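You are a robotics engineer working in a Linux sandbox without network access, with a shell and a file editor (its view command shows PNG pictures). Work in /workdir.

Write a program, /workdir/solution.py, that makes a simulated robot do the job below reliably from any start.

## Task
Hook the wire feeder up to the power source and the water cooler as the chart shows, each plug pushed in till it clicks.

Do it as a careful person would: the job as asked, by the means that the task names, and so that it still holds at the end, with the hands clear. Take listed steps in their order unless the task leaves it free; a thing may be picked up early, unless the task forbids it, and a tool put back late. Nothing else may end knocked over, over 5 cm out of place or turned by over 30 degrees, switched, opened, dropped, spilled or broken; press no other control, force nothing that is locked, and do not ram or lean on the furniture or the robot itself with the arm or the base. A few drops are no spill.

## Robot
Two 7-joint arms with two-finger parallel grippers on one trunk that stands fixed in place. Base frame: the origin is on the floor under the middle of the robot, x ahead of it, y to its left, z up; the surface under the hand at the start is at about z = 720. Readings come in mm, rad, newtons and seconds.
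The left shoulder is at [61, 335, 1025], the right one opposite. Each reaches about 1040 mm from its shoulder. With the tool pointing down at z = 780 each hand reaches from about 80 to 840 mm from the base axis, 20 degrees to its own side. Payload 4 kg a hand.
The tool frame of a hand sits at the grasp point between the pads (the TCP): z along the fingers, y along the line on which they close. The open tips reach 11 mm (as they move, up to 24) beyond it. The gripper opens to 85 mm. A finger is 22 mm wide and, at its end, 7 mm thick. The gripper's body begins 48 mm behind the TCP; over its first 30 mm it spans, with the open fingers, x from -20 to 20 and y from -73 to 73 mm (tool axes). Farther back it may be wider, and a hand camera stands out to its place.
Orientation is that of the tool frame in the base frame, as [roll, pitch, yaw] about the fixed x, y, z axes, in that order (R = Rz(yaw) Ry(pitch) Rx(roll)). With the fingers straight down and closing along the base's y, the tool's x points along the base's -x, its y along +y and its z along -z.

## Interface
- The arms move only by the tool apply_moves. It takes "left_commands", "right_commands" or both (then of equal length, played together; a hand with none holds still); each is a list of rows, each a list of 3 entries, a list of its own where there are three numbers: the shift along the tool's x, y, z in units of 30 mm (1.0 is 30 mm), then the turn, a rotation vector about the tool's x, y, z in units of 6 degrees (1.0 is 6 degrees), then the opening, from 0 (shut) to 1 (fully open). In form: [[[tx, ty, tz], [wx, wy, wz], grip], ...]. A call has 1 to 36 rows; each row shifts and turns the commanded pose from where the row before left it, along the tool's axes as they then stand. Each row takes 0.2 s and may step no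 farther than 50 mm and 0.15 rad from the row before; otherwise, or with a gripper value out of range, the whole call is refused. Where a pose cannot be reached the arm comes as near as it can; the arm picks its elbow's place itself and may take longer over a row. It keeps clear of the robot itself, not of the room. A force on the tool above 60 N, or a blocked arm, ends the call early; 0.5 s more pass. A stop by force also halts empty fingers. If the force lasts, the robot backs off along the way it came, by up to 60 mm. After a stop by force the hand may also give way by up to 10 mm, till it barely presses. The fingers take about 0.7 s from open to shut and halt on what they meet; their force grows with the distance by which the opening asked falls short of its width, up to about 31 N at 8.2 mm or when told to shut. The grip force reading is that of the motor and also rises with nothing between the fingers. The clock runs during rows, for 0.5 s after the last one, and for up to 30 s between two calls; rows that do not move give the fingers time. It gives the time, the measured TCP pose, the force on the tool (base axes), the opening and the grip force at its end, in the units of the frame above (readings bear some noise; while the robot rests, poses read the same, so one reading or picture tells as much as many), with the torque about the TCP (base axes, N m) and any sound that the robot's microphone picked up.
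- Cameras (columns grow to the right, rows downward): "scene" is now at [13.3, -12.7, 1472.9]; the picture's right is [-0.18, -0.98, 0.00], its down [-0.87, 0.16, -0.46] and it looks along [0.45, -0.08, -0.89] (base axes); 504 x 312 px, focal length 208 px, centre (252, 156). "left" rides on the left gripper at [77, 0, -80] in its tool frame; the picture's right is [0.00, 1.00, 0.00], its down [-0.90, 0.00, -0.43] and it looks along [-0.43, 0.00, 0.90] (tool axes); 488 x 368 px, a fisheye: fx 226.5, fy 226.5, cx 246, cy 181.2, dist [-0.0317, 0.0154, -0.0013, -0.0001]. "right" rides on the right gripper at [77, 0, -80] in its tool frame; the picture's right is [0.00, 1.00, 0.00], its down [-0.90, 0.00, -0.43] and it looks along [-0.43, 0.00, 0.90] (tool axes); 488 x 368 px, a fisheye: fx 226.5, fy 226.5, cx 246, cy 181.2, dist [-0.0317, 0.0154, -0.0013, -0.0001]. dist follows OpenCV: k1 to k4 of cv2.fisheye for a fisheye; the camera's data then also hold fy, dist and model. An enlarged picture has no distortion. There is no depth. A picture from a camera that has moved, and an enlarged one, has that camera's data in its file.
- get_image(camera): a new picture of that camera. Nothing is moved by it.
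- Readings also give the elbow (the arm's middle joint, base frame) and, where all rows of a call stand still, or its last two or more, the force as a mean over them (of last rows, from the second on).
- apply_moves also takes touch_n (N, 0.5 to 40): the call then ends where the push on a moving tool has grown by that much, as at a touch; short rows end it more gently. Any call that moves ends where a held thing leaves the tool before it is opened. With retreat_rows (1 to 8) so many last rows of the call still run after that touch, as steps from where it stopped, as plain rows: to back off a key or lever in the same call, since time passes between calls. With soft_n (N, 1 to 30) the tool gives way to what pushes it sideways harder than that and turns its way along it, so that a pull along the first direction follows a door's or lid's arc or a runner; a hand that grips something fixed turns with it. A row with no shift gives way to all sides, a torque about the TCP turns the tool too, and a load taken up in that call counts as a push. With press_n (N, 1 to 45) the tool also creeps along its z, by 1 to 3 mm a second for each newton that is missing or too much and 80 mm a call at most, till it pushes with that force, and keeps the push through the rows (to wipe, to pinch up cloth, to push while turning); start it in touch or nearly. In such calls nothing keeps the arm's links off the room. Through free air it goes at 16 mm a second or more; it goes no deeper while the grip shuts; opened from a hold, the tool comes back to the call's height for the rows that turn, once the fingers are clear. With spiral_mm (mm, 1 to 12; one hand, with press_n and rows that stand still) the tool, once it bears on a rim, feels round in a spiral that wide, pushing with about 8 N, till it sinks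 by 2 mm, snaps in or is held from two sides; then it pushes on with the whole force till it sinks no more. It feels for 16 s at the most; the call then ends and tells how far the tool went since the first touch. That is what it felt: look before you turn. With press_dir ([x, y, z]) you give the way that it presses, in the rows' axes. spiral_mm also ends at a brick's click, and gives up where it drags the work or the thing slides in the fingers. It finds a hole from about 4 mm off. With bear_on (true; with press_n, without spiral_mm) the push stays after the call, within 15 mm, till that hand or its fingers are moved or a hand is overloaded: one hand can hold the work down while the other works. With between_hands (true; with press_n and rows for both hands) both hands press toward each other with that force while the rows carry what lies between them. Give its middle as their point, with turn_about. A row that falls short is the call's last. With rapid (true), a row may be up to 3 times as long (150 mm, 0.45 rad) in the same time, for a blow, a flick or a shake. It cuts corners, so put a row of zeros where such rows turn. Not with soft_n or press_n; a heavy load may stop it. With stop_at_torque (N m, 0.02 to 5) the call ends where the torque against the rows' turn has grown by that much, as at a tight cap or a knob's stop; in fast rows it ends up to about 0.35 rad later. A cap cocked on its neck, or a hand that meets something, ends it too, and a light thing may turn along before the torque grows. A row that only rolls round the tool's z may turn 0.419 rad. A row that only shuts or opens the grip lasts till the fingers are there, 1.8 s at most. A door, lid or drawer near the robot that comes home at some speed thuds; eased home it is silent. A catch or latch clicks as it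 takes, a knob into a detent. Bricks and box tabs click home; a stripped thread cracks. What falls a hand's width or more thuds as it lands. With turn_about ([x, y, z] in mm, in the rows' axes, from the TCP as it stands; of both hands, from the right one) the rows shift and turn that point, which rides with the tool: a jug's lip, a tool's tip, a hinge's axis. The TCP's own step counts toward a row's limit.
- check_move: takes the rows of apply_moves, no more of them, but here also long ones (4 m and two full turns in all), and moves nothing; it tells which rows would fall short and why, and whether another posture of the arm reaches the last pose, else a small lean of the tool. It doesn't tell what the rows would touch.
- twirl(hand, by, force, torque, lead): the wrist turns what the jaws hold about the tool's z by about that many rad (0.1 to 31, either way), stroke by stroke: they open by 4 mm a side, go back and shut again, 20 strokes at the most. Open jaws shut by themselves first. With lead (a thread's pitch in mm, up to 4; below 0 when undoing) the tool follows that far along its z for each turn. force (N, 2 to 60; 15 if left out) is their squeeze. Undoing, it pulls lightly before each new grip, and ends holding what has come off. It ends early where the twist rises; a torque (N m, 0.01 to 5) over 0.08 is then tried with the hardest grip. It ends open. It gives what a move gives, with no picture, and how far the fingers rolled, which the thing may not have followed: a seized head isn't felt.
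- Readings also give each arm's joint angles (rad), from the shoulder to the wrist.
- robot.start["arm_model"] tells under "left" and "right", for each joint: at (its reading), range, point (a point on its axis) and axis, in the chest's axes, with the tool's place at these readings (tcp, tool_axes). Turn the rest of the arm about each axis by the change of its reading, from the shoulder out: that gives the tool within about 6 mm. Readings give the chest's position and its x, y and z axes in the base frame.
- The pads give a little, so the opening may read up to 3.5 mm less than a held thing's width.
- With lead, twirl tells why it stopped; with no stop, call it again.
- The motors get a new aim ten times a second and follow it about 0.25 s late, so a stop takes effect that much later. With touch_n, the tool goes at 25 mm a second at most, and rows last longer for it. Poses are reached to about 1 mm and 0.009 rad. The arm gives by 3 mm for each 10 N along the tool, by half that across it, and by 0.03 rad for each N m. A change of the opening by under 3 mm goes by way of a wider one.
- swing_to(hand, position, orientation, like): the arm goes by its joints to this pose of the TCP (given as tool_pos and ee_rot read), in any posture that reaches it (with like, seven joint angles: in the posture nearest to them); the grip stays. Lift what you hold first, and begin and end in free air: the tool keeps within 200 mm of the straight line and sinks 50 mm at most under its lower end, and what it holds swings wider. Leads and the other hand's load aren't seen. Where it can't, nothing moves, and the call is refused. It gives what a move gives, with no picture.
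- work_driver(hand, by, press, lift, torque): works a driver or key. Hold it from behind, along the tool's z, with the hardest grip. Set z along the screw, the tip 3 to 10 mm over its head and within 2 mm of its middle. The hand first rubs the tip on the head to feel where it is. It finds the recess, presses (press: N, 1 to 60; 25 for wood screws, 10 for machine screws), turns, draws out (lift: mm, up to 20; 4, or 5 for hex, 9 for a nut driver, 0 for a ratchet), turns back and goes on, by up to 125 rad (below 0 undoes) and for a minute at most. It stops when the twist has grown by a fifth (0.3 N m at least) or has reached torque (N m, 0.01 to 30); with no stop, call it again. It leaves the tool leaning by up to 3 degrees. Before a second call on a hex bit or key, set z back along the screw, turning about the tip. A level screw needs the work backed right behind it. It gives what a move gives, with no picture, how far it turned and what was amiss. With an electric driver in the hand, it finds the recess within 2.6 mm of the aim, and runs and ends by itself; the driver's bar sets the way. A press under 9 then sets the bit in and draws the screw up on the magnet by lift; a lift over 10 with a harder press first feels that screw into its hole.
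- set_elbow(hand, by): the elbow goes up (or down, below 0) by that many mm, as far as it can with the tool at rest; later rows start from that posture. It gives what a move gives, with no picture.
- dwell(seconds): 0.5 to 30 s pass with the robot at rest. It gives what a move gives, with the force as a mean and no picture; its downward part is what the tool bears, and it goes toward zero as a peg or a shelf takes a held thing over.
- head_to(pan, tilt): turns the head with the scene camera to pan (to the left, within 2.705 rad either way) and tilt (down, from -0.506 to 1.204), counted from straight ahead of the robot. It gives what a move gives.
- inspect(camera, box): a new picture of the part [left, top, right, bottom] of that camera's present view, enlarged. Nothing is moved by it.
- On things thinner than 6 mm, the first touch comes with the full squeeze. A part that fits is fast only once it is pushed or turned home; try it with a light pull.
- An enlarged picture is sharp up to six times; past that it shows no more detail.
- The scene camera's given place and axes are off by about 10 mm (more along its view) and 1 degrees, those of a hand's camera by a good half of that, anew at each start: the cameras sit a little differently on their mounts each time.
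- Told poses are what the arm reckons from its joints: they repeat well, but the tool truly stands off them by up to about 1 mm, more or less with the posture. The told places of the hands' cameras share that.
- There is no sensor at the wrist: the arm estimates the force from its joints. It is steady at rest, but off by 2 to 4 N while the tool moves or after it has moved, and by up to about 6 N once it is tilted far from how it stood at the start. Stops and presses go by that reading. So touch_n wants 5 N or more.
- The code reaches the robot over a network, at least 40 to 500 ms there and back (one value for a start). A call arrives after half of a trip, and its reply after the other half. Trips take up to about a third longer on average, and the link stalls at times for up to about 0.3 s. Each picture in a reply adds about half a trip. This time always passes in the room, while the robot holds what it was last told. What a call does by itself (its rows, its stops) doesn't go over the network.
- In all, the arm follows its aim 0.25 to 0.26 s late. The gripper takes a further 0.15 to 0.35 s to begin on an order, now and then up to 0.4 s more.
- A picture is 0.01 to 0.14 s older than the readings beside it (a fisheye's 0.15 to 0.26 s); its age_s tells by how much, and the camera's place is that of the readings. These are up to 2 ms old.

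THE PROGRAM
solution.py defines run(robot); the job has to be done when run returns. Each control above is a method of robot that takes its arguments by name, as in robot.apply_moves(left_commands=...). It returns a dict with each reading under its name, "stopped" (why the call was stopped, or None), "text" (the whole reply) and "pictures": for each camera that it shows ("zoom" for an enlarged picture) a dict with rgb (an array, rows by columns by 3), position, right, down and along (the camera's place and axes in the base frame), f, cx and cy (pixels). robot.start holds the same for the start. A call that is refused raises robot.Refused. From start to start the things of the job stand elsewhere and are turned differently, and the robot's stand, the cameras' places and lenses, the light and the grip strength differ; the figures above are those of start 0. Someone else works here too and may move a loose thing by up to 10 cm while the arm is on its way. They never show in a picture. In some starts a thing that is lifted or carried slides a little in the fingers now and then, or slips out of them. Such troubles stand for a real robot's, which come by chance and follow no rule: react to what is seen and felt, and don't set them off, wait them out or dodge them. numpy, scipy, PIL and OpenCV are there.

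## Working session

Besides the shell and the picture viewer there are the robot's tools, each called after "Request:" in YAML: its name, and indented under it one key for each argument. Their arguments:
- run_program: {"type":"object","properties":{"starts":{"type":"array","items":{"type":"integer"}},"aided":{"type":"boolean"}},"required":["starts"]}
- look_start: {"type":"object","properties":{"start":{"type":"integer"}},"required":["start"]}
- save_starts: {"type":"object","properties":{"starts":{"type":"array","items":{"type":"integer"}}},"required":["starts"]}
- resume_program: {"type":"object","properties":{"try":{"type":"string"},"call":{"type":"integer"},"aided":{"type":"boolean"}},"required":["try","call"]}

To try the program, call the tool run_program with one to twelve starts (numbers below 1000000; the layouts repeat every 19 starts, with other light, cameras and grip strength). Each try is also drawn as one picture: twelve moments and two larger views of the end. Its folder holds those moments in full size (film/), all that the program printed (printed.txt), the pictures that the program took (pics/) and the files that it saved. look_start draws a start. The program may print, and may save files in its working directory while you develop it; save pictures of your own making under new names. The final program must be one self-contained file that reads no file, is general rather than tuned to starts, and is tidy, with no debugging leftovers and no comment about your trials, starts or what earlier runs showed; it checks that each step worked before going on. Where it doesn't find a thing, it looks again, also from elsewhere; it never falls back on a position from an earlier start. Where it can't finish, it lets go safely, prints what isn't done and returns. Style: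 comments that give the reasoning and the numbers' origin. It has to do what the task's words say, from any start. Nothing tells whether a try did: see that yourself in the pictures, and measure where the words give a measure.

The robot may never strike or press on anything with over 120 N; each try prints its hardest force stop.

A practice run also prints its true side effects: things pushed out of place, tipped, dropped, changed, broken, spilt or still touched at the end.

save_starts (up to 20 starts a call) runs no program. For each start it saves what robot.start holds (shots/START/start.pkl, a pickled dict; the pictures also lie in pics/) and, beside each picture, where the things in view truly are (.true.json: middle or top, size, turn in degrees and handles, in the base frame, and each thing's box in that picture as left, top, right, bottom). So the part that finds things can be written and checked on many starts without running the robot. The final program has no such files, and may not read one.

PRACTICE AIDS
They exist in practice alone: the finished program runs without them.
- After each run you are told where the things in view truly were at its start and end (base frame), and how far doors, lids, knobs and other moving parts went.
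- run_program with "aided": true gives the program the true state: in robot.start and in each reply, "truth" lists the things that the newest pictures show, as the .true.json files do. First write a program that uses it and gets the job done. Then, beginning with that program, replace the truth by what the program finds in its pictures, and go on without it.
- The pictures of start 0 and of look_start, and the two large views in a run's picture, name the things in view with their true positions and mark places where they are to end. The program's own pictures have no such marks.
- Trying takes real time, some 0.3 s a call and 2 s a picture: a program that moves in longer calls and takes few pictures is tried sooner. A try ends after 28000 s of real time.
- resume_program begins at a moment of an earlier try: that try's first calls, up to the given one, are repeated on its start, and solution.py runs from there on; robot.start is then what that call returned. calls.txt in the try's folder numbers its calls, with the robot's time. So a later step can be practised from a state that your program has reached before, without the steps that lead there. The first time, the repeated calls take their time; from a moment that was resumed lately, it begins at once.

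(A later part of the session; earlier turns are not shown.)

```bash
cd /workdir && ls -la . src dev runs && cat src/05_dbg.py src/10_head.py src/20_view.py src/30_rings.py
```

```text
.:
total 76
drwxr-xr-x  9 agent agent  4096 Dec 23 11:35 .
drwxr-xr-x 22 root  root   4096 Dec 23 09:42 ..
drwxr-xr-x  2 agent agent  4096 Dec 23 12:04 dev
drwxr-xr-x  2 agent agent  4096 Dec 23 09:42 pics
drwxr-xr-x 17 agent agent  4096 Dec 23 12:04 runs
drwxr-xr-x 21 agent agent  4096 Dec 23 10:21 shots
-rw-r--r--  1 agent agent 37712 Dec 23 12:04 solution.py
drwxr-xr-x  2 agent agent  4096 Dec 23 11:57 src
drwxr-xr-x  3 agent agent  4096 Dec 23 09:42 start0
drwxr-xr-x  2 agent agent  4096 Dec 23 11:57 v

dev:
total 92
drwxr-xr-x 2 agent agent  4096 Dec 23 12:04 .
drwxr-xr-x 9 agent agent  4096 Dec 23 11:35 ..
-rw-r--r-- 1 agent agent  1475 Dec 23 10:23 base.py
-rw-r--r-- 1 agent agent   569 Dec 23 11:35 build.py
-rw-r--r-- 1 agent agent  3516 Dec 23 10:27 cal0.py
-rw-r--r-- 1 agent agent  1029 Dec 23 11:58 collect.py
-rw-r--r-- 1 agent agent   870 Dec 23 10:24 geo.py
-rw-r--r-- 1 agent agent   832 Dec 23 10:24 mont.py
-rw-r--r-- 1 agent agent  1418 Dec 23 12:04 posture.py
-rw-r--r-- 1 agent agent 37712 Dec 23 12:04 sol.py
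-rw-r--r-- 1 agent agent  1935 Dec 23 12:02 t_col.py
-rw-r--r-- 1 agent agent  1229 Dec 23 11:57 t_find.py
-rw-r--r-- 1 agent agent   420 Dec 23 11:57 t_maps.py
-rw-r--r-- 1 agent agent  1708 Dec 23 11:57 ut.py

runs:
total 68
drwxr-xr-x 17 agent agent 4096 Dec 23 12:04 .
drwxr-xr-x  9 agent agent 4096 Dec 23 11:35 ..
drwxr-xr-x  4 agent agent 4096 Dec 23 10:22 002_start16
drwxr-xr-x  4 agent agent 4096 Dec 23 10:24 003_start16
drwxr-xr-x  4 agent agent 4096 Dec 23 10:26 004_start16
drwxr-xr-x  4 agent agent 4096 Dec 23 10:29 005_start16
drwxr-xr-x  4 agent agent 4096 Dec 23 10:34 006_start16
drwxr-xr-x  4 agent agent 4096 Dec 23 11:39 007_start7
drwxr-xr-x  4 agent agent 4096 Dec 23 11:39 007_start8
drwxr-xr-x  4 agent agent 4096 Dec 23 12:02 008_start20
drwxr-xr-x  4 agent agent 4096 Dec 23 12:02 008_start22
drwxr-xr-x  4 agent agent 4096 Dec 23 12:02 008_start25
drwxr-xr-x  4 agent agent 4096 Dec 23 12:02 008_start31
drwxr-xr-x  4 agent agent 4096 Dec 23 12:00 008_start33
drwxr-xr-x  4 agent agent 4096 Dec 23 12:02 008_start34
drwxr-xr-x  4 agent agent 4096 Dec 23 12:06 009_start18
drwxr-xr-x  4 agent agent 4096 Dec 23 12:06 009_start33

src:
total 56
drwxr-xr-x 2 agent agent  4096 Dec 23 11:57 .
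drwxr-xr-x 9 agent agent  4096 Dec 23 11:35 ..
-rw-r--r-- 1 agent agent  1348 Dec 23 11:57 05_dbg.py
-rw-r--r-- 1 agent agent  3713 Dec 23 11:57 10_head.py
-rw-r--r-- 1 agent agent  2951 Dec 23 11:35 20_view.py
-rw-r--r-- 1 agent agent  5615 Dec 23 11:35 30_rings.py
-rw-r--r-- 1 agent agent 13427 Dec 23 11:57 40_plugs.py
-rw-r--r-- 1 agent agent  5697 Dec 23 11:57 50_arm.py
-rw-r--r-- 1 agent agent  3543 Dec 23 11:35 60_survey.py
import pickle as _pk, numpy as _np
_np.set_printoptions(precision=2, suppress=True, linewidth=220, legacy='1.25')
_LOG = []
_TRUTH = {}
_N = [0]
def dbg(*a):
    if not _LOG: _LOG.append(open('log.txt', 'w'))
    print(*[round(float(x), 2) if isinstance(x, float) else x for x in a], file=_LOG[0], flush=True)
def dbg_truth(reply):
    t = [x for x in (reply.get('truth') or []) if 'plug' in x['name']]
    if t: _TRUTH['plugs'] = t
def dbg_move(arm, r, options):
    dbg_truth(r)
    note = ' '.join(l for l in r['text'].split('\n') if l.startswith(('heard', 'the ')))
    dbg(f"      mv {r['time']:.0f}s", arm.side[0], arm.pos, _np.degrees(arm.angles(arm.frame)).round(1), 'F', arm.force, 'w', arm.width, options or '', (r['stopped'] or '')[:90], note[:150])
def dbg_view(arm, view, r):
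    import cv2 as c
    dbg_truth(r)
    _N[0] += 1
    view.num = _N[0]
    pic = dict(list(r['pictures'].values())[0])
    pic['png'] = c.imencode('.png', _np.asarray(pic.pop('rgb'))[:, :, ::-1])[1].tobytes()
    d = dict(pic=pic, truth=[x for x in (r.get('truth') or []) if 'plug' in x['name']], num=_N[0])
    if arm: d.update(side=arm.side, mount=arm.mount, pos=arm.pos, frame=arm.frame, width=arm.width, machines={k: (m.middle, m.yaw) for k, m in arm.machines.items()})
    with open('views.pkl', 'ab') as f: _pk.dump(d, f)
    dbg('      view', _N[0])
"""Hook the wire feeder up to the power source and the water cooler.

The chart joins like with like (POWER black, CONTROL yellow, COLD blue, HOT red), and every socket
is ringed in the colour of its lead.  The program

1. finds the eight rings with the head camera, then measures them with each hand's camera, which
   also tells how that camera really sits on its mount;
2. takes one plug at a time: looks for the loose plugs afresh (a lead moves whenever one of its ends
   is carried), grips the best placed one, measures how it sits in the fingers, and pushes it into
   its socket till it clicks;
3. looks at all the sockets once more, mends what is amiss, and draws the hands back.

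Lengths are in mm, angles in rad, forces in N; places are in the base frame unless said otherwise.
"""
from collections import namedtuple

import cv2
import numpy as np
from scipy.optimize import least_squares
from scipy.spatial.transform import Rotation

# ---------------------------------------------------------------------------------------------
# The equipment.  Its sizes were measured by triangulation in enlarged hand-camera pictures.
# ---------------------------------------------------------------------------------------------
BENCH_Z = 720.0          # nominal bench height, from the robot's description
SOCKET_UP = 50.0         # socket centres above the bench
LEDGE_UP = 80.0          # top of the ledge that carries the socket panel
LEDGE_DEPTH = 60.0       # from the panel back to the machine's tall front
RING_RADIUS = 14.3

# For each machine: its middle's offset to the left of the feeder's (a guide for the search only),
# and its sockets with their offsets to the left of its own middle.
MACHINES = {
    'power source': (300.0, {'black': 40.0, 'yellow': -40.0}),
    'wire feeder': (0.0, {'yellow': 105.0, 'black': 35.0, 'blue': -35.0, 'red': -105.0}),
    'water cooler': (-300.0, {'red': 40.0, 'blue': -40.0}),
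}

# The chart: each lead with the machines that it joins (left one first), the hand on that side, and
# its plug's width across flats and pin radius.
Lead = namedtuple('Lead', 'machines hand width pin_radius')
LEADS = {
    'yellow': Lead(('power source', 'wire feeder'), 'left', 20.0, 5.5),
    'black': Lead(('power source', 'wire feeder'), 'left', 22.0, 4.5),
    'red': Lead(('wire feeder', 'water cooler'), 'right', 18.0, 3.0),
    'blue': Lead(('wire feeder', 'water cooler'), 'right', 18.0, 3.0),
}

# A plug is an eight-sided body with a pin in front and a conical boot behind.
HALF_BODY = 21.0
PIN_LENGTH = 16.0
BOOT_LENGTH = 13.0

UP = np.array([0.0, 0.0, 1.0])
FINGERS_DOWN = np.diag([-1.0, 1.0, -1.0])     # the hand's camera is then on the robot's side


def unit(v):
    return v / np.linalg.norm(v, axis=-1, keepdims=True)


def turned(yaw, rise=0.0, roll=0.0):
    """The frame whose x heads by yaw, climbs by rise, and is rolled about itself by roll."""
    return Rotation.from_euler('ZYX', [yaw, -rise, roll]).as_matrix()


def tool_frame(yaw=0.0, rise=0.0, roll=0.0):
    """Fingers down, turned as a whole; with rise > 0 they point ahead and the wrist leans back."""
    return turned(yaw, rise, roll) @ FINGERS_DOWN


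def wrapped(angle, about=0.0):
    return (angle - about + np.pi) % (2 * np.pi) - np.pi + about


class Machine:
    """A socket panel: its middle at socket height, and the heading of its inward normal."""

    def __init__(self, name, middle, yaw=0.0):
        self.name, self.middle, self.yaw = name, np.array(middle, float), yaw
        self.offsets = MACHINES[name][1]

    @property
    def frame(self):
        return turned(self.yaw)

    def socket(self, colour):
        return self.middle + self.frame[:, 1] * self.offsets[colour]


# ---------------------------------------------------------------------------------------------
# Pictures
# ---------------------------------------------------------------------------------------------
class View:
    """A picture with its camera.  mount (shift, rotation vector; camera axes) corrects the told pose."""

    def __init__(self, picture, mount=None):
        self.rgb = np.asarray(picture['rgb'], np.float32)
        self.size = np.array(self.rgb.shape[1::-1])
        self.told_pos = np.array(picture['position'], float)
        u, _, vt = np.linalg.svd(np.array([picture['right'], picture['down'], picture['along']], float).T)
        self.told_axes = u @ vt
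        self.focal = np.array([picture['f'], picture.get('fy', picture['f'])])
        self.centre = np.array([picture['cx'], picture['cy']])
        self.fisheye = np.array(picture['dist']) if picture.get('model') == 'fisheye' else None
        self.remount(np.zeros(6) if mount is None else mount)

    def remount(self, mount):
        self.pos = self.told_pos + self.told_axes @ mount[:3]
        self.axes = self.told_axes @ Rotation.from_rotvec(mount[3:]).as_matrix()

    def project(self, points):
        q = (np.asarray(points) - self.pos) @ self.axes
        if self.fisheye is None:
            return q[..., :2] / np.maximum(q[..., 2:], 1e-3) * self.focal + self.centre
        radial = np.maximum(np.linalg.norm(q[..., :2], axis=-1, keepdims=True), 1e-9)
        angle = np.arctan2(radial, q[..., 2:])
        bent = angle * np.polyval([*self.fisheye[::-1], 1.0], angle ** 2)
        return q[..., :2] / radial * bent * self.focal + self.centre

    def shows(self, pixels, margin=2):
        inside = np.all((pixels > margin) & (pixels < self.size - margin), axis=-1)
        if self.fisheye is not None:         # the image circle ends about 1.05 rad off the axis
            inside &= np.linalg.norm((pixels - self.centre) / self.focal, axis=-1) < 1.0
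        return inside

    def sample(self, pixels, image=None):
        """Interpolated values of the picture, or of a map of its size; pixel centres are at +0.5."""
        image = self.rgb if image is None else image
        grid = np.clip(pixels - 0.5, -10, 2000).astype(np.float32)
        values = cv2.remap(image, grid.reshape(-1, grid.shape[-2], 2), None, cv2.INTER_LINEAR)
        return values.reshape(grid.shape[:-1] + image.shape[2:])

    def box_round(self, points):
        """The box for inspect that holds these points."""
        pixels = self.project(points).reshape(-1, 2)
        low = np.clip(pixels.min(0), 0, self.size - 30)
        high = np.clip(pixels.max(0), low + 30, self.size)
        return [int(v) for v in (*low, *high)]


def level_grid(xs, ys, z):
    return np.stack(np.broadcast_arrays(xs[:, None], ys[None, :], z), axis=-1).astype(float)


def corners(middle, half):
    return np.asarray(middle) + np.array(np.meshgrid(*[[-h, h] for h in half])).reshape(3, -1).T


# ---------------------------------------------------------------------------------------------
# Finding the sockets
# ---------------------------------------------------------------------------------------------
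# A ring's red, green and blue as parts of those of the white panel round it.
RING_TINT = {'black': (0.27, 0.27, 0.27), 'yellow': (0.98, 0.82, 0.30),
             'blue': (0.38, 0.55, 0.92), 'red': (1.00, 0.38, 0.33)}


def find_machine(view, name, near, reach):
    """Search round near (+- reach in x and y) for the machine's row of rings; None if it isn't seen.

    The picture is laid onto the level plane at socket height.  Seen from about 45 degrees above, a
    ring stays nearly round there, so each place is scored by its colour against its surround.
    """
    step, rim = 2.0, 140.0
    xs = near[0] + np.arange(-reach[0] - 30, reach[0] + 30.1, step)
    ys = near[1] + np.arange(-reach[1] - rim, reach[1] + rim + 0.1, step)
    flat = view.sample(view.project(level_grid(xs, ys, near[2])))
    dx, dy = np.mgrid[-12:13, -12:13] * step
    radius = np.hypot(dx, dy)

    def mean_over(mask):
        return cv2.filter2D(flat, -1, (mask / mask.sum()).astype(np.float32)) + 1.0

    ring = mean_over((radius > 5) & (radius < 11))
    band = (radius > 18) & (radius < 23)
    sides = [mean_over(band & (dy > 2 * abs(dx))), mean_over(band & (-dy > 2 * abs(dx))),
             mean_over(band & (-dx > abs(dy)))]          # the label stands on the fourth side
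    total = np.zeros(flat.shape[:2], np.float32)
    offsets = MACHINES[name][1]
    for colour, offset in offsets.items():
        misfit = np.max([np.sum((ring / side - RING_TINT[colour]) ** 2, -1) for side in sides], axis=0)
        score = np.exp(-misfit / 0.15).astype(np.float32)
        # Some slack, as a machine may stand askew and the camera's told place is rough.
        score = 0.8 * cv2.dilate(score, np.ones((7, 5), np.uint8)) + 0.2 * score
        total += np.roll(score, -round(offset / step), axis=1) / len(offsets)
    total[:, abs(ys - near[1]) > reach[1]] = 0
    i, j = np.unravel_index(np.argmax(total), total.shape)
    return Machine(name, [xs[i], ys[j], near[2]]) if total[i, j] > 0.55 else None


def measure_ring(view, guess, frame, reach=10):
    """The pixel of the centre of the ring near guess, from its outline; None unless it is seen whole."""
    across = frame[:, 1]
    span = np.arange(-17 - reach, 18 + reach)
    patch = view.project(guess + span[None, :, None] * across + span[:, None, None] * UP)
    if not view.shows(view.project(guess), margin=12):
        return None
    # The panel is bright in all three channels and every ring is dark in at least one.
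    template = (np.hypot(*np.mgrid[-17:18, -17:18]) > RING_RADIUS).astype(np.float32)
    match = cv2.matchTemplate(view.sample(patch).min(-1), template, cv2.TM_CCOEFF_NORMED)
    _, likeness, _, (col, row) = cv2.minMaxLoc(match)
    if likeness < 0.75:
        return None
    centre = guess + (col - reach) * across + (row - reach) * UP
    angles = np.linspace(0, 2 * np.pi, 48, endpoint=False)
    spokes = np.outer(np.cos(angles), across) + np.outer(np.sin(angles), UP)
    radii = RING_RADIUS + np.linspace(-3.5, 3.5, 29)
    basis = np.c_[np.cos(angles), np.sin(angles), np.ones_like(angles)]
    for _ in range(2):
        profile = view.sample(view.project(centre + spokes[:, None] * radii[:, None])).min(-1)
        inner, outer = profile[:, :3].mean(1), profile[:, -3:].mean(1)
        white = np.clip((profile - inner[:, None]) / np.maximum(outer - inner, 1)[:, None], 0, 1)
        edge = radii[-1] - 7.0 * white.mean(1)
        clear = outer - inner > 0.6 * np.median(outer - inner)
        if clear.sum() < 42:
            return None
        circle = np.linalg.lstsq(basis[clear], edge[clear], rcond=None)[0]
        centre = centre + circle[0] * across + circle[1] * UP
    return view.project(centre) if np.std((basis @ circle - edge)[clear]) < 0.4 else None


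def adjust(views, machines, mount):
    """Fit the camera's mount and the machines' poses to the rings seen in all the views.

    Returns the mount and the sightings that fit, as (view, machine, colour); the machines and the
    views are updated in place.
    """
    def apply(x):
        for view in views:
            view.remount(x[:6])
        for k, machine in enumerate(machines):
            machine.middle, machine.yaw = np.array([x[7 + 3 * k], x[8 + 3 * k], x[6]]), x[9 + 3 * k]

    start = np.r_[mount, machines[0].middle[2], np.ravel([[*m.middle[:2], m.yaw] for m in machines])]
    apply(start)
    seen = [(view, machine, colour, measure_ring(view, machine.socket(colour), machine.frame))
            for view in views for machine in machines for colour in machine.offsets]
    seen = [s for s in seen if s[3] is not None]
    if not seen:
        return mount, []

    def misfit(x):
        apply(x)
        pixels = [(view.project(machine.socket(colour)) - pixel) / 0.4 for view, machine, colour, pixel in seen]
        # What is known beforehand: a mount is off by about 6 mm (more along the view) and 0.6
        # degrees, the bench is near its told height, and the machines face the robot.
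        known = [x[:3] / [6, 6, 10], x[3:6] / 0.012, [(x[6] - BENCH_Z - SOCKET_UP) / 3], x[9::3] / 0.1,
                 (x[7:] - start[7:]) / 100]
        return np.concatenate(pixels + known)

    fit = least_squares(misfit, start, loss='soft_l1', f_scale=2.0, x_scale='jac')
    errors = np.linalg.norm(misfit(fit.x)[:2 * len(seen)].reshape(-1, 2), axis=1)
    return fit.x[:6], [s[:3] for s, error in zip(seen, errors) if error < 4]
```

```bash
cd /workdir && cat src/40_plugs.py src/50_arm.py src/60_survey.py
```

```text
# ---------------------------------------------------------------------------------------------
# Finding the plugs
# ---------------------------------------------------------------------------------------------
class Plug:
    """A plug's pose: the middle of its body, and a frame whose x points along the pin."""

    def __init__(self, colour, middle, frame, score=0.0):
        self.colour, self.middle, self.frame, self.score = colour, np.array(middle, float), frame, score
        self.radius = LEADS[colour].width / 2

    @property
    def axis(self):
        return self.frame[:, 0]

    @property
    def yaw(self):
        return np.arctan2(self.axis[1], self.axis[0])

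    @property
    def rise(self):
        return np.arcsin(self.axis[2])

    @property
    def tip(self):
        return self.middle + self.axis * (HALF_BODY + PIN_LENGTH)

    def place(self, local):
        return self.middle + np.asarray(local) @ self.frame.T

    def changed(self, x):
        """Shifted by x[:3] along its own axes, and turned by x[3:] about its own y and z."""
        turn = Rotation.from_rotvec([0, x[3], x[4]]).as_matrix()
        return Plug(self.colour, self.place(x[:3]), self.frame @ turn, self.score)


def ramp(value, low, high):
    return np.clip((value - low) / (high - low), 0, 1)


def colour_maps(view):
    """For each lead, how much each pixel looks like it (0 to 1).

    Colours are taken relative to the bench, which fills most of every picture and so gives both
    the colour cast and the exposure.  Shade changes brightness but hardly the ratios used here.
    """
    if not hasattr(view, 'maps'):
        rgb = cv2.GaussianBlur(view.rgb, (0, 0), 0.7) + 3.0
        r, g, b = rgb[::3, ::3].reshape(-1, 3).T
        tan = (g / r > 0.70) & (g / r < 0.97) & (b / r > 0.42) & (b / r < 0.80) & (r > 0.4 * np.percentile(r, 95))
        pixels = np.c_[r, g, b][tan] if tan.sum() > 200 else np.percentile(r, 90) * np.array([[1, 0.83, 0.6]])
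        bench = np.median(pixels / pixels[:, :1], axis=0) * np.percentile(pixels[:, 0], 65)
        r, g, b = np.moveaxis(rgb / bench.astype(np.float32), -1, 0)
        # Relative to the bench the plugs are about: yellow (1.3, 1.25, 0.4), red (1.1, 0.4, 0.45),
        # blue (0.37, 0.67, 1.5), black (0.26, 0.26, 0.28); a brass pin is (1.0, 0.7, 0.3).
        view.maps = {'yellow': ramp(b / g, 0.75, 0.5) * ramp(g / r, 0.76, 0.85) * ramp(g, 0.3, 0.42),
                     'red': ramp(g / r, 0.72, 0.54) * ramp(b / g, 0.55, 0.75) * ramp(r, 0.25, 0.4),
                     'blue': ramp(b / r, 1.7, 2.4) * ramp(b, 0.4, 0.6),
                     'black': ramp(np.maximum(r, b / 1.4), 0.55, 0.38) * ramp(r / g, 1.5, 1.3)}
    return view.maps


def hand_points(opening):
    """Points on the hand's outer surface, in its tool frame.

    The gripper's outline is from the robot's description and from the hand camera's pictures: the
    fingers thicken from 7 mm at the tip to the knuckles, which span 73 mm a side at any opening.
    """
    half, tip = opening / 2, fingertip_reach(opening)
    outline = [(11, half, tip), (11, half + 7, tip), (11, half + 14, tip - 10), (12, half + 18, tip - 30),
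               (14, half + 32, tip - 48), (20, min(half + 48, 73), tip - 68), (20, 73, -62), (20, 73, -78)]
    points = [(sx * x, sy * y, z) for x, y, z in outline for sx in (-1, 1) for sy in (-1, 1)]
    round_ = np.linspace(0, 2 * np.pi, 12, endpoint=False)
    points += [(48 * np.cos(a), 48 * np.sin(a), z) for a in round_ for z in (-78, -150, -230, -320)]   # wrist
    return np.vstack([points, corners([77, 0, -85], [28, 50, 28])])                                  # camera


def fingertip_reach(opening):
    """How far the tips reach beyond the TCP: they swing on an arc, from 11 mm (open) to 24 mm."""
    return 11.0 + np.sqrt(57.0 ** 2 - (opening / 2 - 6.5) ** 2) - 44.2


def hidden_by_hand(view):
    """The part of a hand camera's picture that its own gripper covers, a little oversize."""
    if not hasattr(view, 'covered'):
        mask = np.zeros(view.rgb.shape[:2], np.uint8)
        half, tip = view.opening / 2, fingertip_reach(view.opening)
        parts = [corners([0, 0, -70], [40, 75, 6])]
        for side in (-1, 1):
            pad = corners([0, side * (half + 5), tip - 18], [13, 7, 20])
            joint = corners([0, side * (half + 17), tip - 45], [16, 18, 10])
            knuckle = corners([0, side * 42, -70], [21, 33, 5])
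            parts += [np.vstack([pad, joint]), np.vstack([joint, knuckle])]
        for part in parts:
            # Straight edges bend in a fisheye, so points between the corners are drawn too.
            part = ((part[:, None] + part[None]) / 2).reshape(-1, 3)
            pixels = np.clip(view.project(view.tool_pos + part @ view.tool_frame.T), -5000, 5000)
            cv2.fillConvexPoly(mask, cv2.convexHull(pixels.astype(np.int32)), 1)
        view.covered = mask.astype(np.float32)
    return view.covered


def colour_at(views, colour, points):
    """The least likeness to the colour among the views that see each point, and how many see it."""
    least, count = np.ones(points.shape[:-1], np.float32), np.zeros(points.shape[:-1], int)
    for view in views:
        pixels = view.project(points)
        seen = view.shows(pixels) & (view.sample(pixels, hidden_by_hand(view)) < 0.5)
        least = np.where(seen, np.minimum(least, view.sample(pixels, colour_maps(view)[colour])), least)
        count += seen
    return least * (count > 0), count


def find_plugs(views, colour, xs, ys, bench_z):
    """Rough poses of this colour's plugs over the grid xs, ys, the most plug-like first.

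    The views are laid onto level planes at several heights; only at a thing's own height do they
    agree.  A plug is a filled box there, clear on both sides, with its cable leaving at one end.
    """
    step, radius = xs[1] - xs[0], LEADS[colour].width / 2
    dx, dy = np.mgrid[-24:25, -24:25] * step
    yaws = np.arange(36) * np.pi / 18
    kernels = []
    for yaw in yaws:
        along, across = dx * np.cos(yaw) + dy * np.sin(yaw), abs(dy * np.cos(yaw) - dx * np.sin(yaw))
        body = abs(along) < HALF_BODY - 2
        parts = [(0.5, body & (across < radius / 2)), (0.5, body & (across >= radius / 2) & (across < radius - 1)),
                 (-0.5, body & (across > radius + 3) & (across < radius + 8)),
                 (-0.3, (along > HALF_BODY + 5) & (along < HALF_BODY + 22) & (across < 4)),
                 (-0.2, (along < -HALF_BODY - 5) & (along > -HALF_BODY - 14) & (across > 7) & (across < 14)),
                 (0.25, (along < -HALF_BODY - 3) & (along > -HALF_BODY - 20) & (across < 2.5))]
        kernels.append(sum(weight * part / part.sum() for weight, part in parts).astype(np.float32))
    heights = bench_z + radius + np.array([0.0, 10, 20, 30, 40])
    scores = []
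    for z in heights:
        layer = colour_at(views, colour, level_grid(xs, ys, z))[0].astype(np.float32)
        lying = 0.03 * (z == heights[0])         # where the views can't tell, a plug lies on the bench
        scores.append([cv2.filter2D(layer, -1, k, borderType=cv2.BORDER_CONSTANT) + lying for k in kernels])
    scores = np.array(scores)
    plugs = []
    while len(plugs) < 5:
        h, a, i, j = np.unravel_index(np.argmax(scores), scores.shape)
        if scores[h, a, i, j] < 0.62:
            break
        plugs.append(Plug(colour, [xs[i], ys[j], heights[h]], turned(yaws[a]), float(scores[h, a, i, j])))
        offset = (level_grid(xs, ys, heights[h]) - plugs[-1].middle) @ plugs[-1].frame
        scores[..., (abs(offset[..., 0]) < 36) & (abs(offset[..., 1]) < 15)] = 0
    return plugs


def outline(view, plug, rims, spacing):
    """Points (plug frame) along the outline of the convex body with these rims, and outward normals."""
    pixels = view.project(plug.place(rims))
    order = cv2.convexHull(pixels.astype(np.float32), returnPoints=False).ravel()
    points, normals = [], []
    for a, b in zip(order, np.roll(order, -1)):
        count = max(1, int(np.linalg.norm(rims[b] - rims[a]) / spacing))
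        normal = unit((pixels[b] - pixels[a])[::-1] * [1, -1] + 1e-9)
        normal *= np.sign(normal @ (pixels[a] - pixels.mean(0)))
        points += [rims[a] + (rims[b] - rims[a]) * t for t in (np.arange(count) + 0.5) / count]
        normals += [normal] * count
    return np.array(points), np.array(normals)


def prism(radius, first, last, sides):
    angles = (np.arange(sides) + 0.5) * 2 * np.pi / sides
    return np.array([(x, radius * np.cos(a), radius * np.sin(a)) for x in (first, last) for a in angles])


def find_edges(view, plug, points, normals, reach, of_body):
    """Where the picture's edge lies near each point along its normal, within reach mm.

    Gives the edge's pixel and a weight.  The body's outline has to have the lead's colour inside and
    something else outside; any other edge is just the steepest change of colour.
    """
    scale = view.focal[0] / np.linalg.norm(plug.middle - view.pos)         # pixels to a mm
    half = int(np.ceil(reach * scale)) + 3
    steps = np.arange(-half, half + 1.0)
    start = view.project(plug.place(points))
    lines = start[:, None] + steps[:, None] * normals[:, None]
    tangent = normals[:, None, ::-1] * [1, -1]
    rgb = sum(view.sample(lines + k * tangent) for k in (-1, 0, 1)) / 3
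    change = np.zeros(lines.shape[:2])
    change[:, 1:-1] = np.linalg.norm(rgb[:, 2:] - rgb[:, :-2], axis=-1)
    merit = change / (change + 12.0)
    if of_body:
        likeness = view.sample(lines, colour_maps(view)[plug.colour])
        merit *= np.clip(np.roll(likeness, 2, 1) - np.roll(likeness, -2, 1), 0, 1)
    merit *= np.exp(-0.5 * (steps / half) ** 2) * (abs(steps) <= half - 3)
    best = np.clip(merit.argmax(1), 3, 2 * half - 3)
    rows = np.arange(len(points))
    near = best[:, None] + np.arange(-2, 3)
    pull = change[rows[:, None], near] ** 2 + 1e-6
    edge = start + ((pull * steps[near]).sum(1) / pull.sum(1))[:, None] * normals
    return edge, ramp(merit[rows, best], 0.15, 0.5) * view.shows(edge)


def fit_plug(views, plug, slack, held=False):
    """Fit the plug's pose to its edges in the views; its score is then the part of them that fit.

    slack is the uncertainty of the given pose, as in Plug.changed.  A loose plug may lie rolled
    any way and is taken as round.  A held one has its flats on the pads, so that its corners can
    be used, and the pin and the rear face too: they tell its pitch, which one view shows poorly.
    """
    first, total = plug, np.zeros(5)
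    body = prism(plug.radius / np.cos(np.pi / 8), -HALF_BODY, HALF_BODY, 8) if held else \
        prism(plug.radius * 1.05, -HALF_BODY, HALF_BODY, 16)
    pin = prism(LEADS[plug.colour].pin_radius, HALF_BODY, HALF_BODY + PIN_LENGTH, 16)
    for reach in (7.0, 5.0, 3.0, 2.0, 1.2, 1.2):
        found = []
        for view in views:
            points, normals = outline(view, plug, body, 2.0)
            clear = np.ones(len(points), bool)
            if not held:
                clear = view.sample(view.project(plug.place(points))[None], hidden_by_hand(view))[0] < 0.5
            elif plug.colour == 'black':         # it can't be told from the fingers beside it
                clear = (abs(points[:, 0]) > HALF_BODY - 0.1) | (points[:, 0] < -14)
            groups = [(points[clear], normals[clear], True)]
            if held and reach <= 3:
                points, normals = outline(view, plug, pin, 1.5)
                past_body = cv2.convexHull(view.project(plug.place(body)).astype(np.float32))
                clear = np.array([cv2.pointPolygonTest(past_body, tuple(p), True) < -3
                                  for p in view.project(plug.place(points))])
                groups.append((points[clear], normals[clear], False))
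                points, normals = outline(view, plug, body[:8], 1.5)
                groups.append((points[points[:, 2] > 5], normals[points[:, 2] > 5], False))
            for points, normals, of_body in groups:
                if len(points):
                    found.append((view, points, normals, *find_edges(view, plug, points, normals, reach, of_body)))
        if not found:
            return Plug(first.colour, first.middle, first.frame)

        def distances(x):
            """From each model point to its edge, in mm at the plug."""
            trial = first.changed(x)
            return np.concatenate([np.sum((view.project(trial.place(points)) - edge) * normals, 1) *
                                   np.linalg.norm(trial.middle - view.pos) / view.focal[0]
                                   for view, points, normals, edge, _ in found])

        weights = np.concatenate([f[4] for f in found])
        noise = reach / (4 if held else 2)
        for _ in range(4):                       # Gauss-Newton, with stray edges weighted down
            errors = distances(total)
            slope = np.array([(distances(total + d) - errors) / 1e-4 for d in np.eye(5) * 1e-4]).T
            trust = weights / (1 + (errors / noise) ** 2) ** 2 / noise ** 2
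            prior = 1 / np.asarray(slack, float) ** 2
            total -= np.linalg.solve(slope.T @ (slope * trust[:, None]) + np.diag(prior),
                                     slope.T @ (trust * errors) + prior * total)
        plug = first.changed(total)
    plug.score = float(np.mean((weights > 0.3) & (abs(distances(total)) < (0.6 if held else 1.3))))
    return plug


# ---------------------------------------------------------------------------------------------
# The arms
# ---------------------------------------------------------------------------------------------
class Trouble(Exception):
    """A step didn't work; the text says what was seen or felt."""


class Arm:
    """One arm with its camera.  Rows are steps from the commanded pose, so that is kept as aim."""

    def __init__(self, robot, side):
        self.robot, self.side = robot, side
        self.outward = 1.0 if side == 'left' else -1.0
        self.mount = np.zeros(6)
        self.machines = {}               # as measured by this arm, in whose reckoning they are used
        self.read(robot.start)
        self.aim_pos, self.aim_frame = self.pos, self.frame
        self.grip = min(self.width / 85.0, 1.0)
        self.lens = robot.start['pictures'][side]
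        self.lens_tool = self.pos, self.frame

    def read(self, reply):
        if self.side + '_tool_pos' in reply:
            self.pos = np.array(reply[self.side + '_tool_pos'], float)
            self.frame = Rotation.from_euler('xyz', reply[self.side + '_ee_rot']).as_matrix()
            self.force = np.array(reply[self.side + '_force'], float)
            self.width = reply[self.side + '_gripper_width']
        return reply

    def angles(self, frame):
        """Inverse of tool_frame.  The wrist turns about 60 degrees inward and 200 outward, and the
        yaw is counted so that no turn passes through its stop."""
        yaw, pitch, roll = Rotation.from_matrix(frame @ FINGERS_DOWN).as_euler('ZYX')
        return np.array([wrapped(yaw, 0.9 * self.outward), -pitch, roll])

    def rows_through(self, poses, step):
        """Rows from the aim through the poses, and the pose after each row."""
        rows, path = [], []
        pos, frame = self.aim_pos, self.aim_frame
        for goal_pos, goal_frame in poses:
            first_pos, first, last = pos, self.angles(frame), self.angles(goal_frame)
            # Turns keep pace with shifts and stay under the 0.15 rad that a row may take.
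            count = int(np.ceil(max(np.linalg.norm(goal_pos - pos) / step,
                                    np.abs(last - first).sum() / min(0.13, 0.02 + step / 200), 1e-6)))
            for k in np.arange(1, count + 1) / count:
                next_pos = first_pos + k * (goal_pos - first_pos)
                next_frame = tool_frame(*(first + k * (last - first)))
                turn = Rotation.from_matrix(frame.T @ next_frame).as_rotvec()
                rows.append([(frame.T @ (next_pos - pos) / 30).tolist(), (turn / np.radians(6)).tolist(), self.grip])
                pos, frame = next_pos, next_frame
                path.append((pos, frame))
        return rows, path

    def play(self, rows, **options):
        reply = self.read(self.robot.apply_moves(**{self.side + '_commands': rows}, **options))
        dbg_move(self, reply, options)  #DBG
        return reply

    def move(self, *poses, step=30.0, **options):
        """Go through (place, frame) poses in straight lines, step mm to a row; gives the last reply."""
        rows, path = self.rows_through([(np.asarray(p, float), f) for p, f in poses], step)
        for k in range(0, len(rows), 36):
            reply = self.play(rows[k:k + 36], **options)
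            self.aim_pos, self.aim_frame = path[:k + 36][-1]
            if reply['stopped']:
                self.aim_pos, self.aim_frame = self.pos, self.frame
                break
        return reply

    def travel(self, *poses, step=30.0):
        """A move through free air, which has to arrive."""
        for _ in range(2):
            reply = self.move(*poses, step=step)
            miss = np.linalg.norm(self.pos - poses[-1][0])
            twist = Rotation.from_matrix(self.frame.T @ poses[-1][1]).magnitude()
            if reply['stopped'] or miss > 15:
                self.aim_pos, self.aim_frame = self.pos, self.frame
                raise Trouble(f'the {self.side} hand ended {miss:.0f} mm short: {reply["stopped"]}')
            if miss < 2.0 and twist < 0.02:      # twice what poses are reached to
                return
            self.aim_pos, self.aim_frame, poses = self.pos, self.frame, poses[-1:]

    def set_opening(self, width):
        self.grip = float(np.clip(width / 85.0, 0, 1))
        return self.play([[[0, 0, 0], [0, 0, 0], self.grip]])

    def can_reach(self, *poses):
        rows, _ = self.rows_through([(np.asarray(p, float), f) for p, f in poses], 1000.0)
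        return self.robot.check_move(**{self.side + '_commands': rows[:36]})

    def look(self, around=None):
        """A picture from the hand: the whole view, or an enlarged one that holds the given points."""
        if around is None:
            reply = self.robot.get_image(camera=self.side)
        else:
            pos, frame = self.lens_tool
            as_at_start = (np.asarray(around) - self.pos) @ self.frame @ frame.T + pos
            box = View(self.lens, self.mount).box_round(as_at_start)
            reply = self.robot.inspect(camera=self.side, box=box)
        self.read(reply)
        view = View(reply['pictures'][self.side if around is None else 'zoom'], self.mount)
        view.tool_pos, view.tool_frame, view.opening = self.pos, self.frame, self.width
        dbg_view(self, view, reply)  #DBG
        return view

    def park(self):
        """Up, then back to its own side: out of the head camera's view and of the other arm's way."""
        self.grip = 1.0
        above = np.array([*self.pos[:2], max(self.pos[2], BENCH_Z + 200)])
        self.travel((above, self.aim_frame), ([380, 450 * self.outward, BENCH_Z + 270], tool_frame()), step=40)


# ---------------------------------------------------------------------------------------------
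# The survey
# ---------------------------------------------------------------------------------------------
def spot_machines(robot):
    """Rough poses of the three machines from the head camera (good to about 30 mm)."""
    bench = np.array([640.0, 0.0, BENCH_Z + SOCKET_UP])     # within the arms' reach, ahead of the robot

    def search(whole, name, near, reach):
        box = whole.box_round(corners(near, [reach[0] + 30, reach[1] + 140, 20]))
        reply = robot.inspect(camera='scene', box=box)
        view = View(reply['pictures']['zoom'])
        dbg_view(None, view, reply)  #DBG
        return find_machine(view, name, near, reach)

    for pan, tilt in [(0.0, 0.9), (0.25, 0.75), (-0.25, 1.05)]:
        reply = robot.head_to(pan=pan, tilt=tilt)
        if 'scene' not in reply.get('pictures', {}):
            reply = robot.get_image(camera='scene')
        whole = View(reply['pictures']['scene'])
        feeder = search(whole, 'wire feeder', bench, (200, 200))
        if feeder is None:
            continue
        found = {name: feeder if name == feeder.name else search(whole, name, feeder.middle + [0, offset, 0], (70, 70))
                 for name, (offset, _) in MACHINES.items()}
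        if all(found.values()):
            return found
    raise Trouble("the sockets weren't found")


def survey(arm, rough):
    """Measure the sockets on this arm's side together with the mount of its camera.

    Shifts of the hand alone would leave the camera's offset unknown, so the hand also turns and
    leans between the pictures.
    """
    colours = [c for c, lead in LEADS.items() if lead.hand == arm.side]
    machines = [Machine(name, rough[name].middle) for name in LEADS[colours[0]].machines]
    outer, feeder = machines if arm.side == 'left' else machines[::-1]
    views = []

    def look_at(machine, back, up, yaw=0.0, rise=0.0):
        pair = np.mean([machine.socket(c) for c in colours], axis=0)
        arm.travel((pair + turned(yaw) @ [-back, 0, up], tool_frame(yaw, rise)), step=40)
        views.append(arm.look())
        return views[-1]

    # First from a distance that is safe in spite of the head camera's error.
    for machine in (outer, feeder):
        for back, up in [(100, 110), (80, 150), (130, 90)]:
            found = find_machine(look_at(machine, back, up), machine.name, machine.middle, (50, 50))
            if found is not None:
                machine.middle = found.middle
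                break
    arm.mount, seen = adjust(views, machines, arm.mount)
    if {m.name for _, m, _ in seen} != {m.name for m in machines}:
        raise Trouble(f"the {arm.side} hand's camera didn't find the sockets")
    # The turned views are taken with the fingertips above the ledge, whatever the mount's error.
    stations = [(feeder, 60, 45, 0.0, 0.0), (feeder, 80, 70, 0.6, 0.0), (feeder, 80, 70, -0.45, 0.0),
                (outer, 90, 45, 0.0, 0.3), (outer, 80, 70, 0.6, 0.0), (outer, 70, 90, -0.45, -0.2),
                (outer, 60, 45, 0.0, 0.0)]
    for station in stations:
        look_at(*station)
        arm.mount, seen = adjust(views, machines, arm.mount)
    for machine in machines:
        if sum(m is machine for _, m, _ in seen) < 6:
            raise Trouble(f"the {machine.name}'s sockets couldn't be measured")
    arm.machines = {m.name: m for m in machines}
    dbg('survey', arm.side, arm.mount, len(seen), [(m.middle, np.degrees(m.yaw)) for m in machines])  #DBG
```

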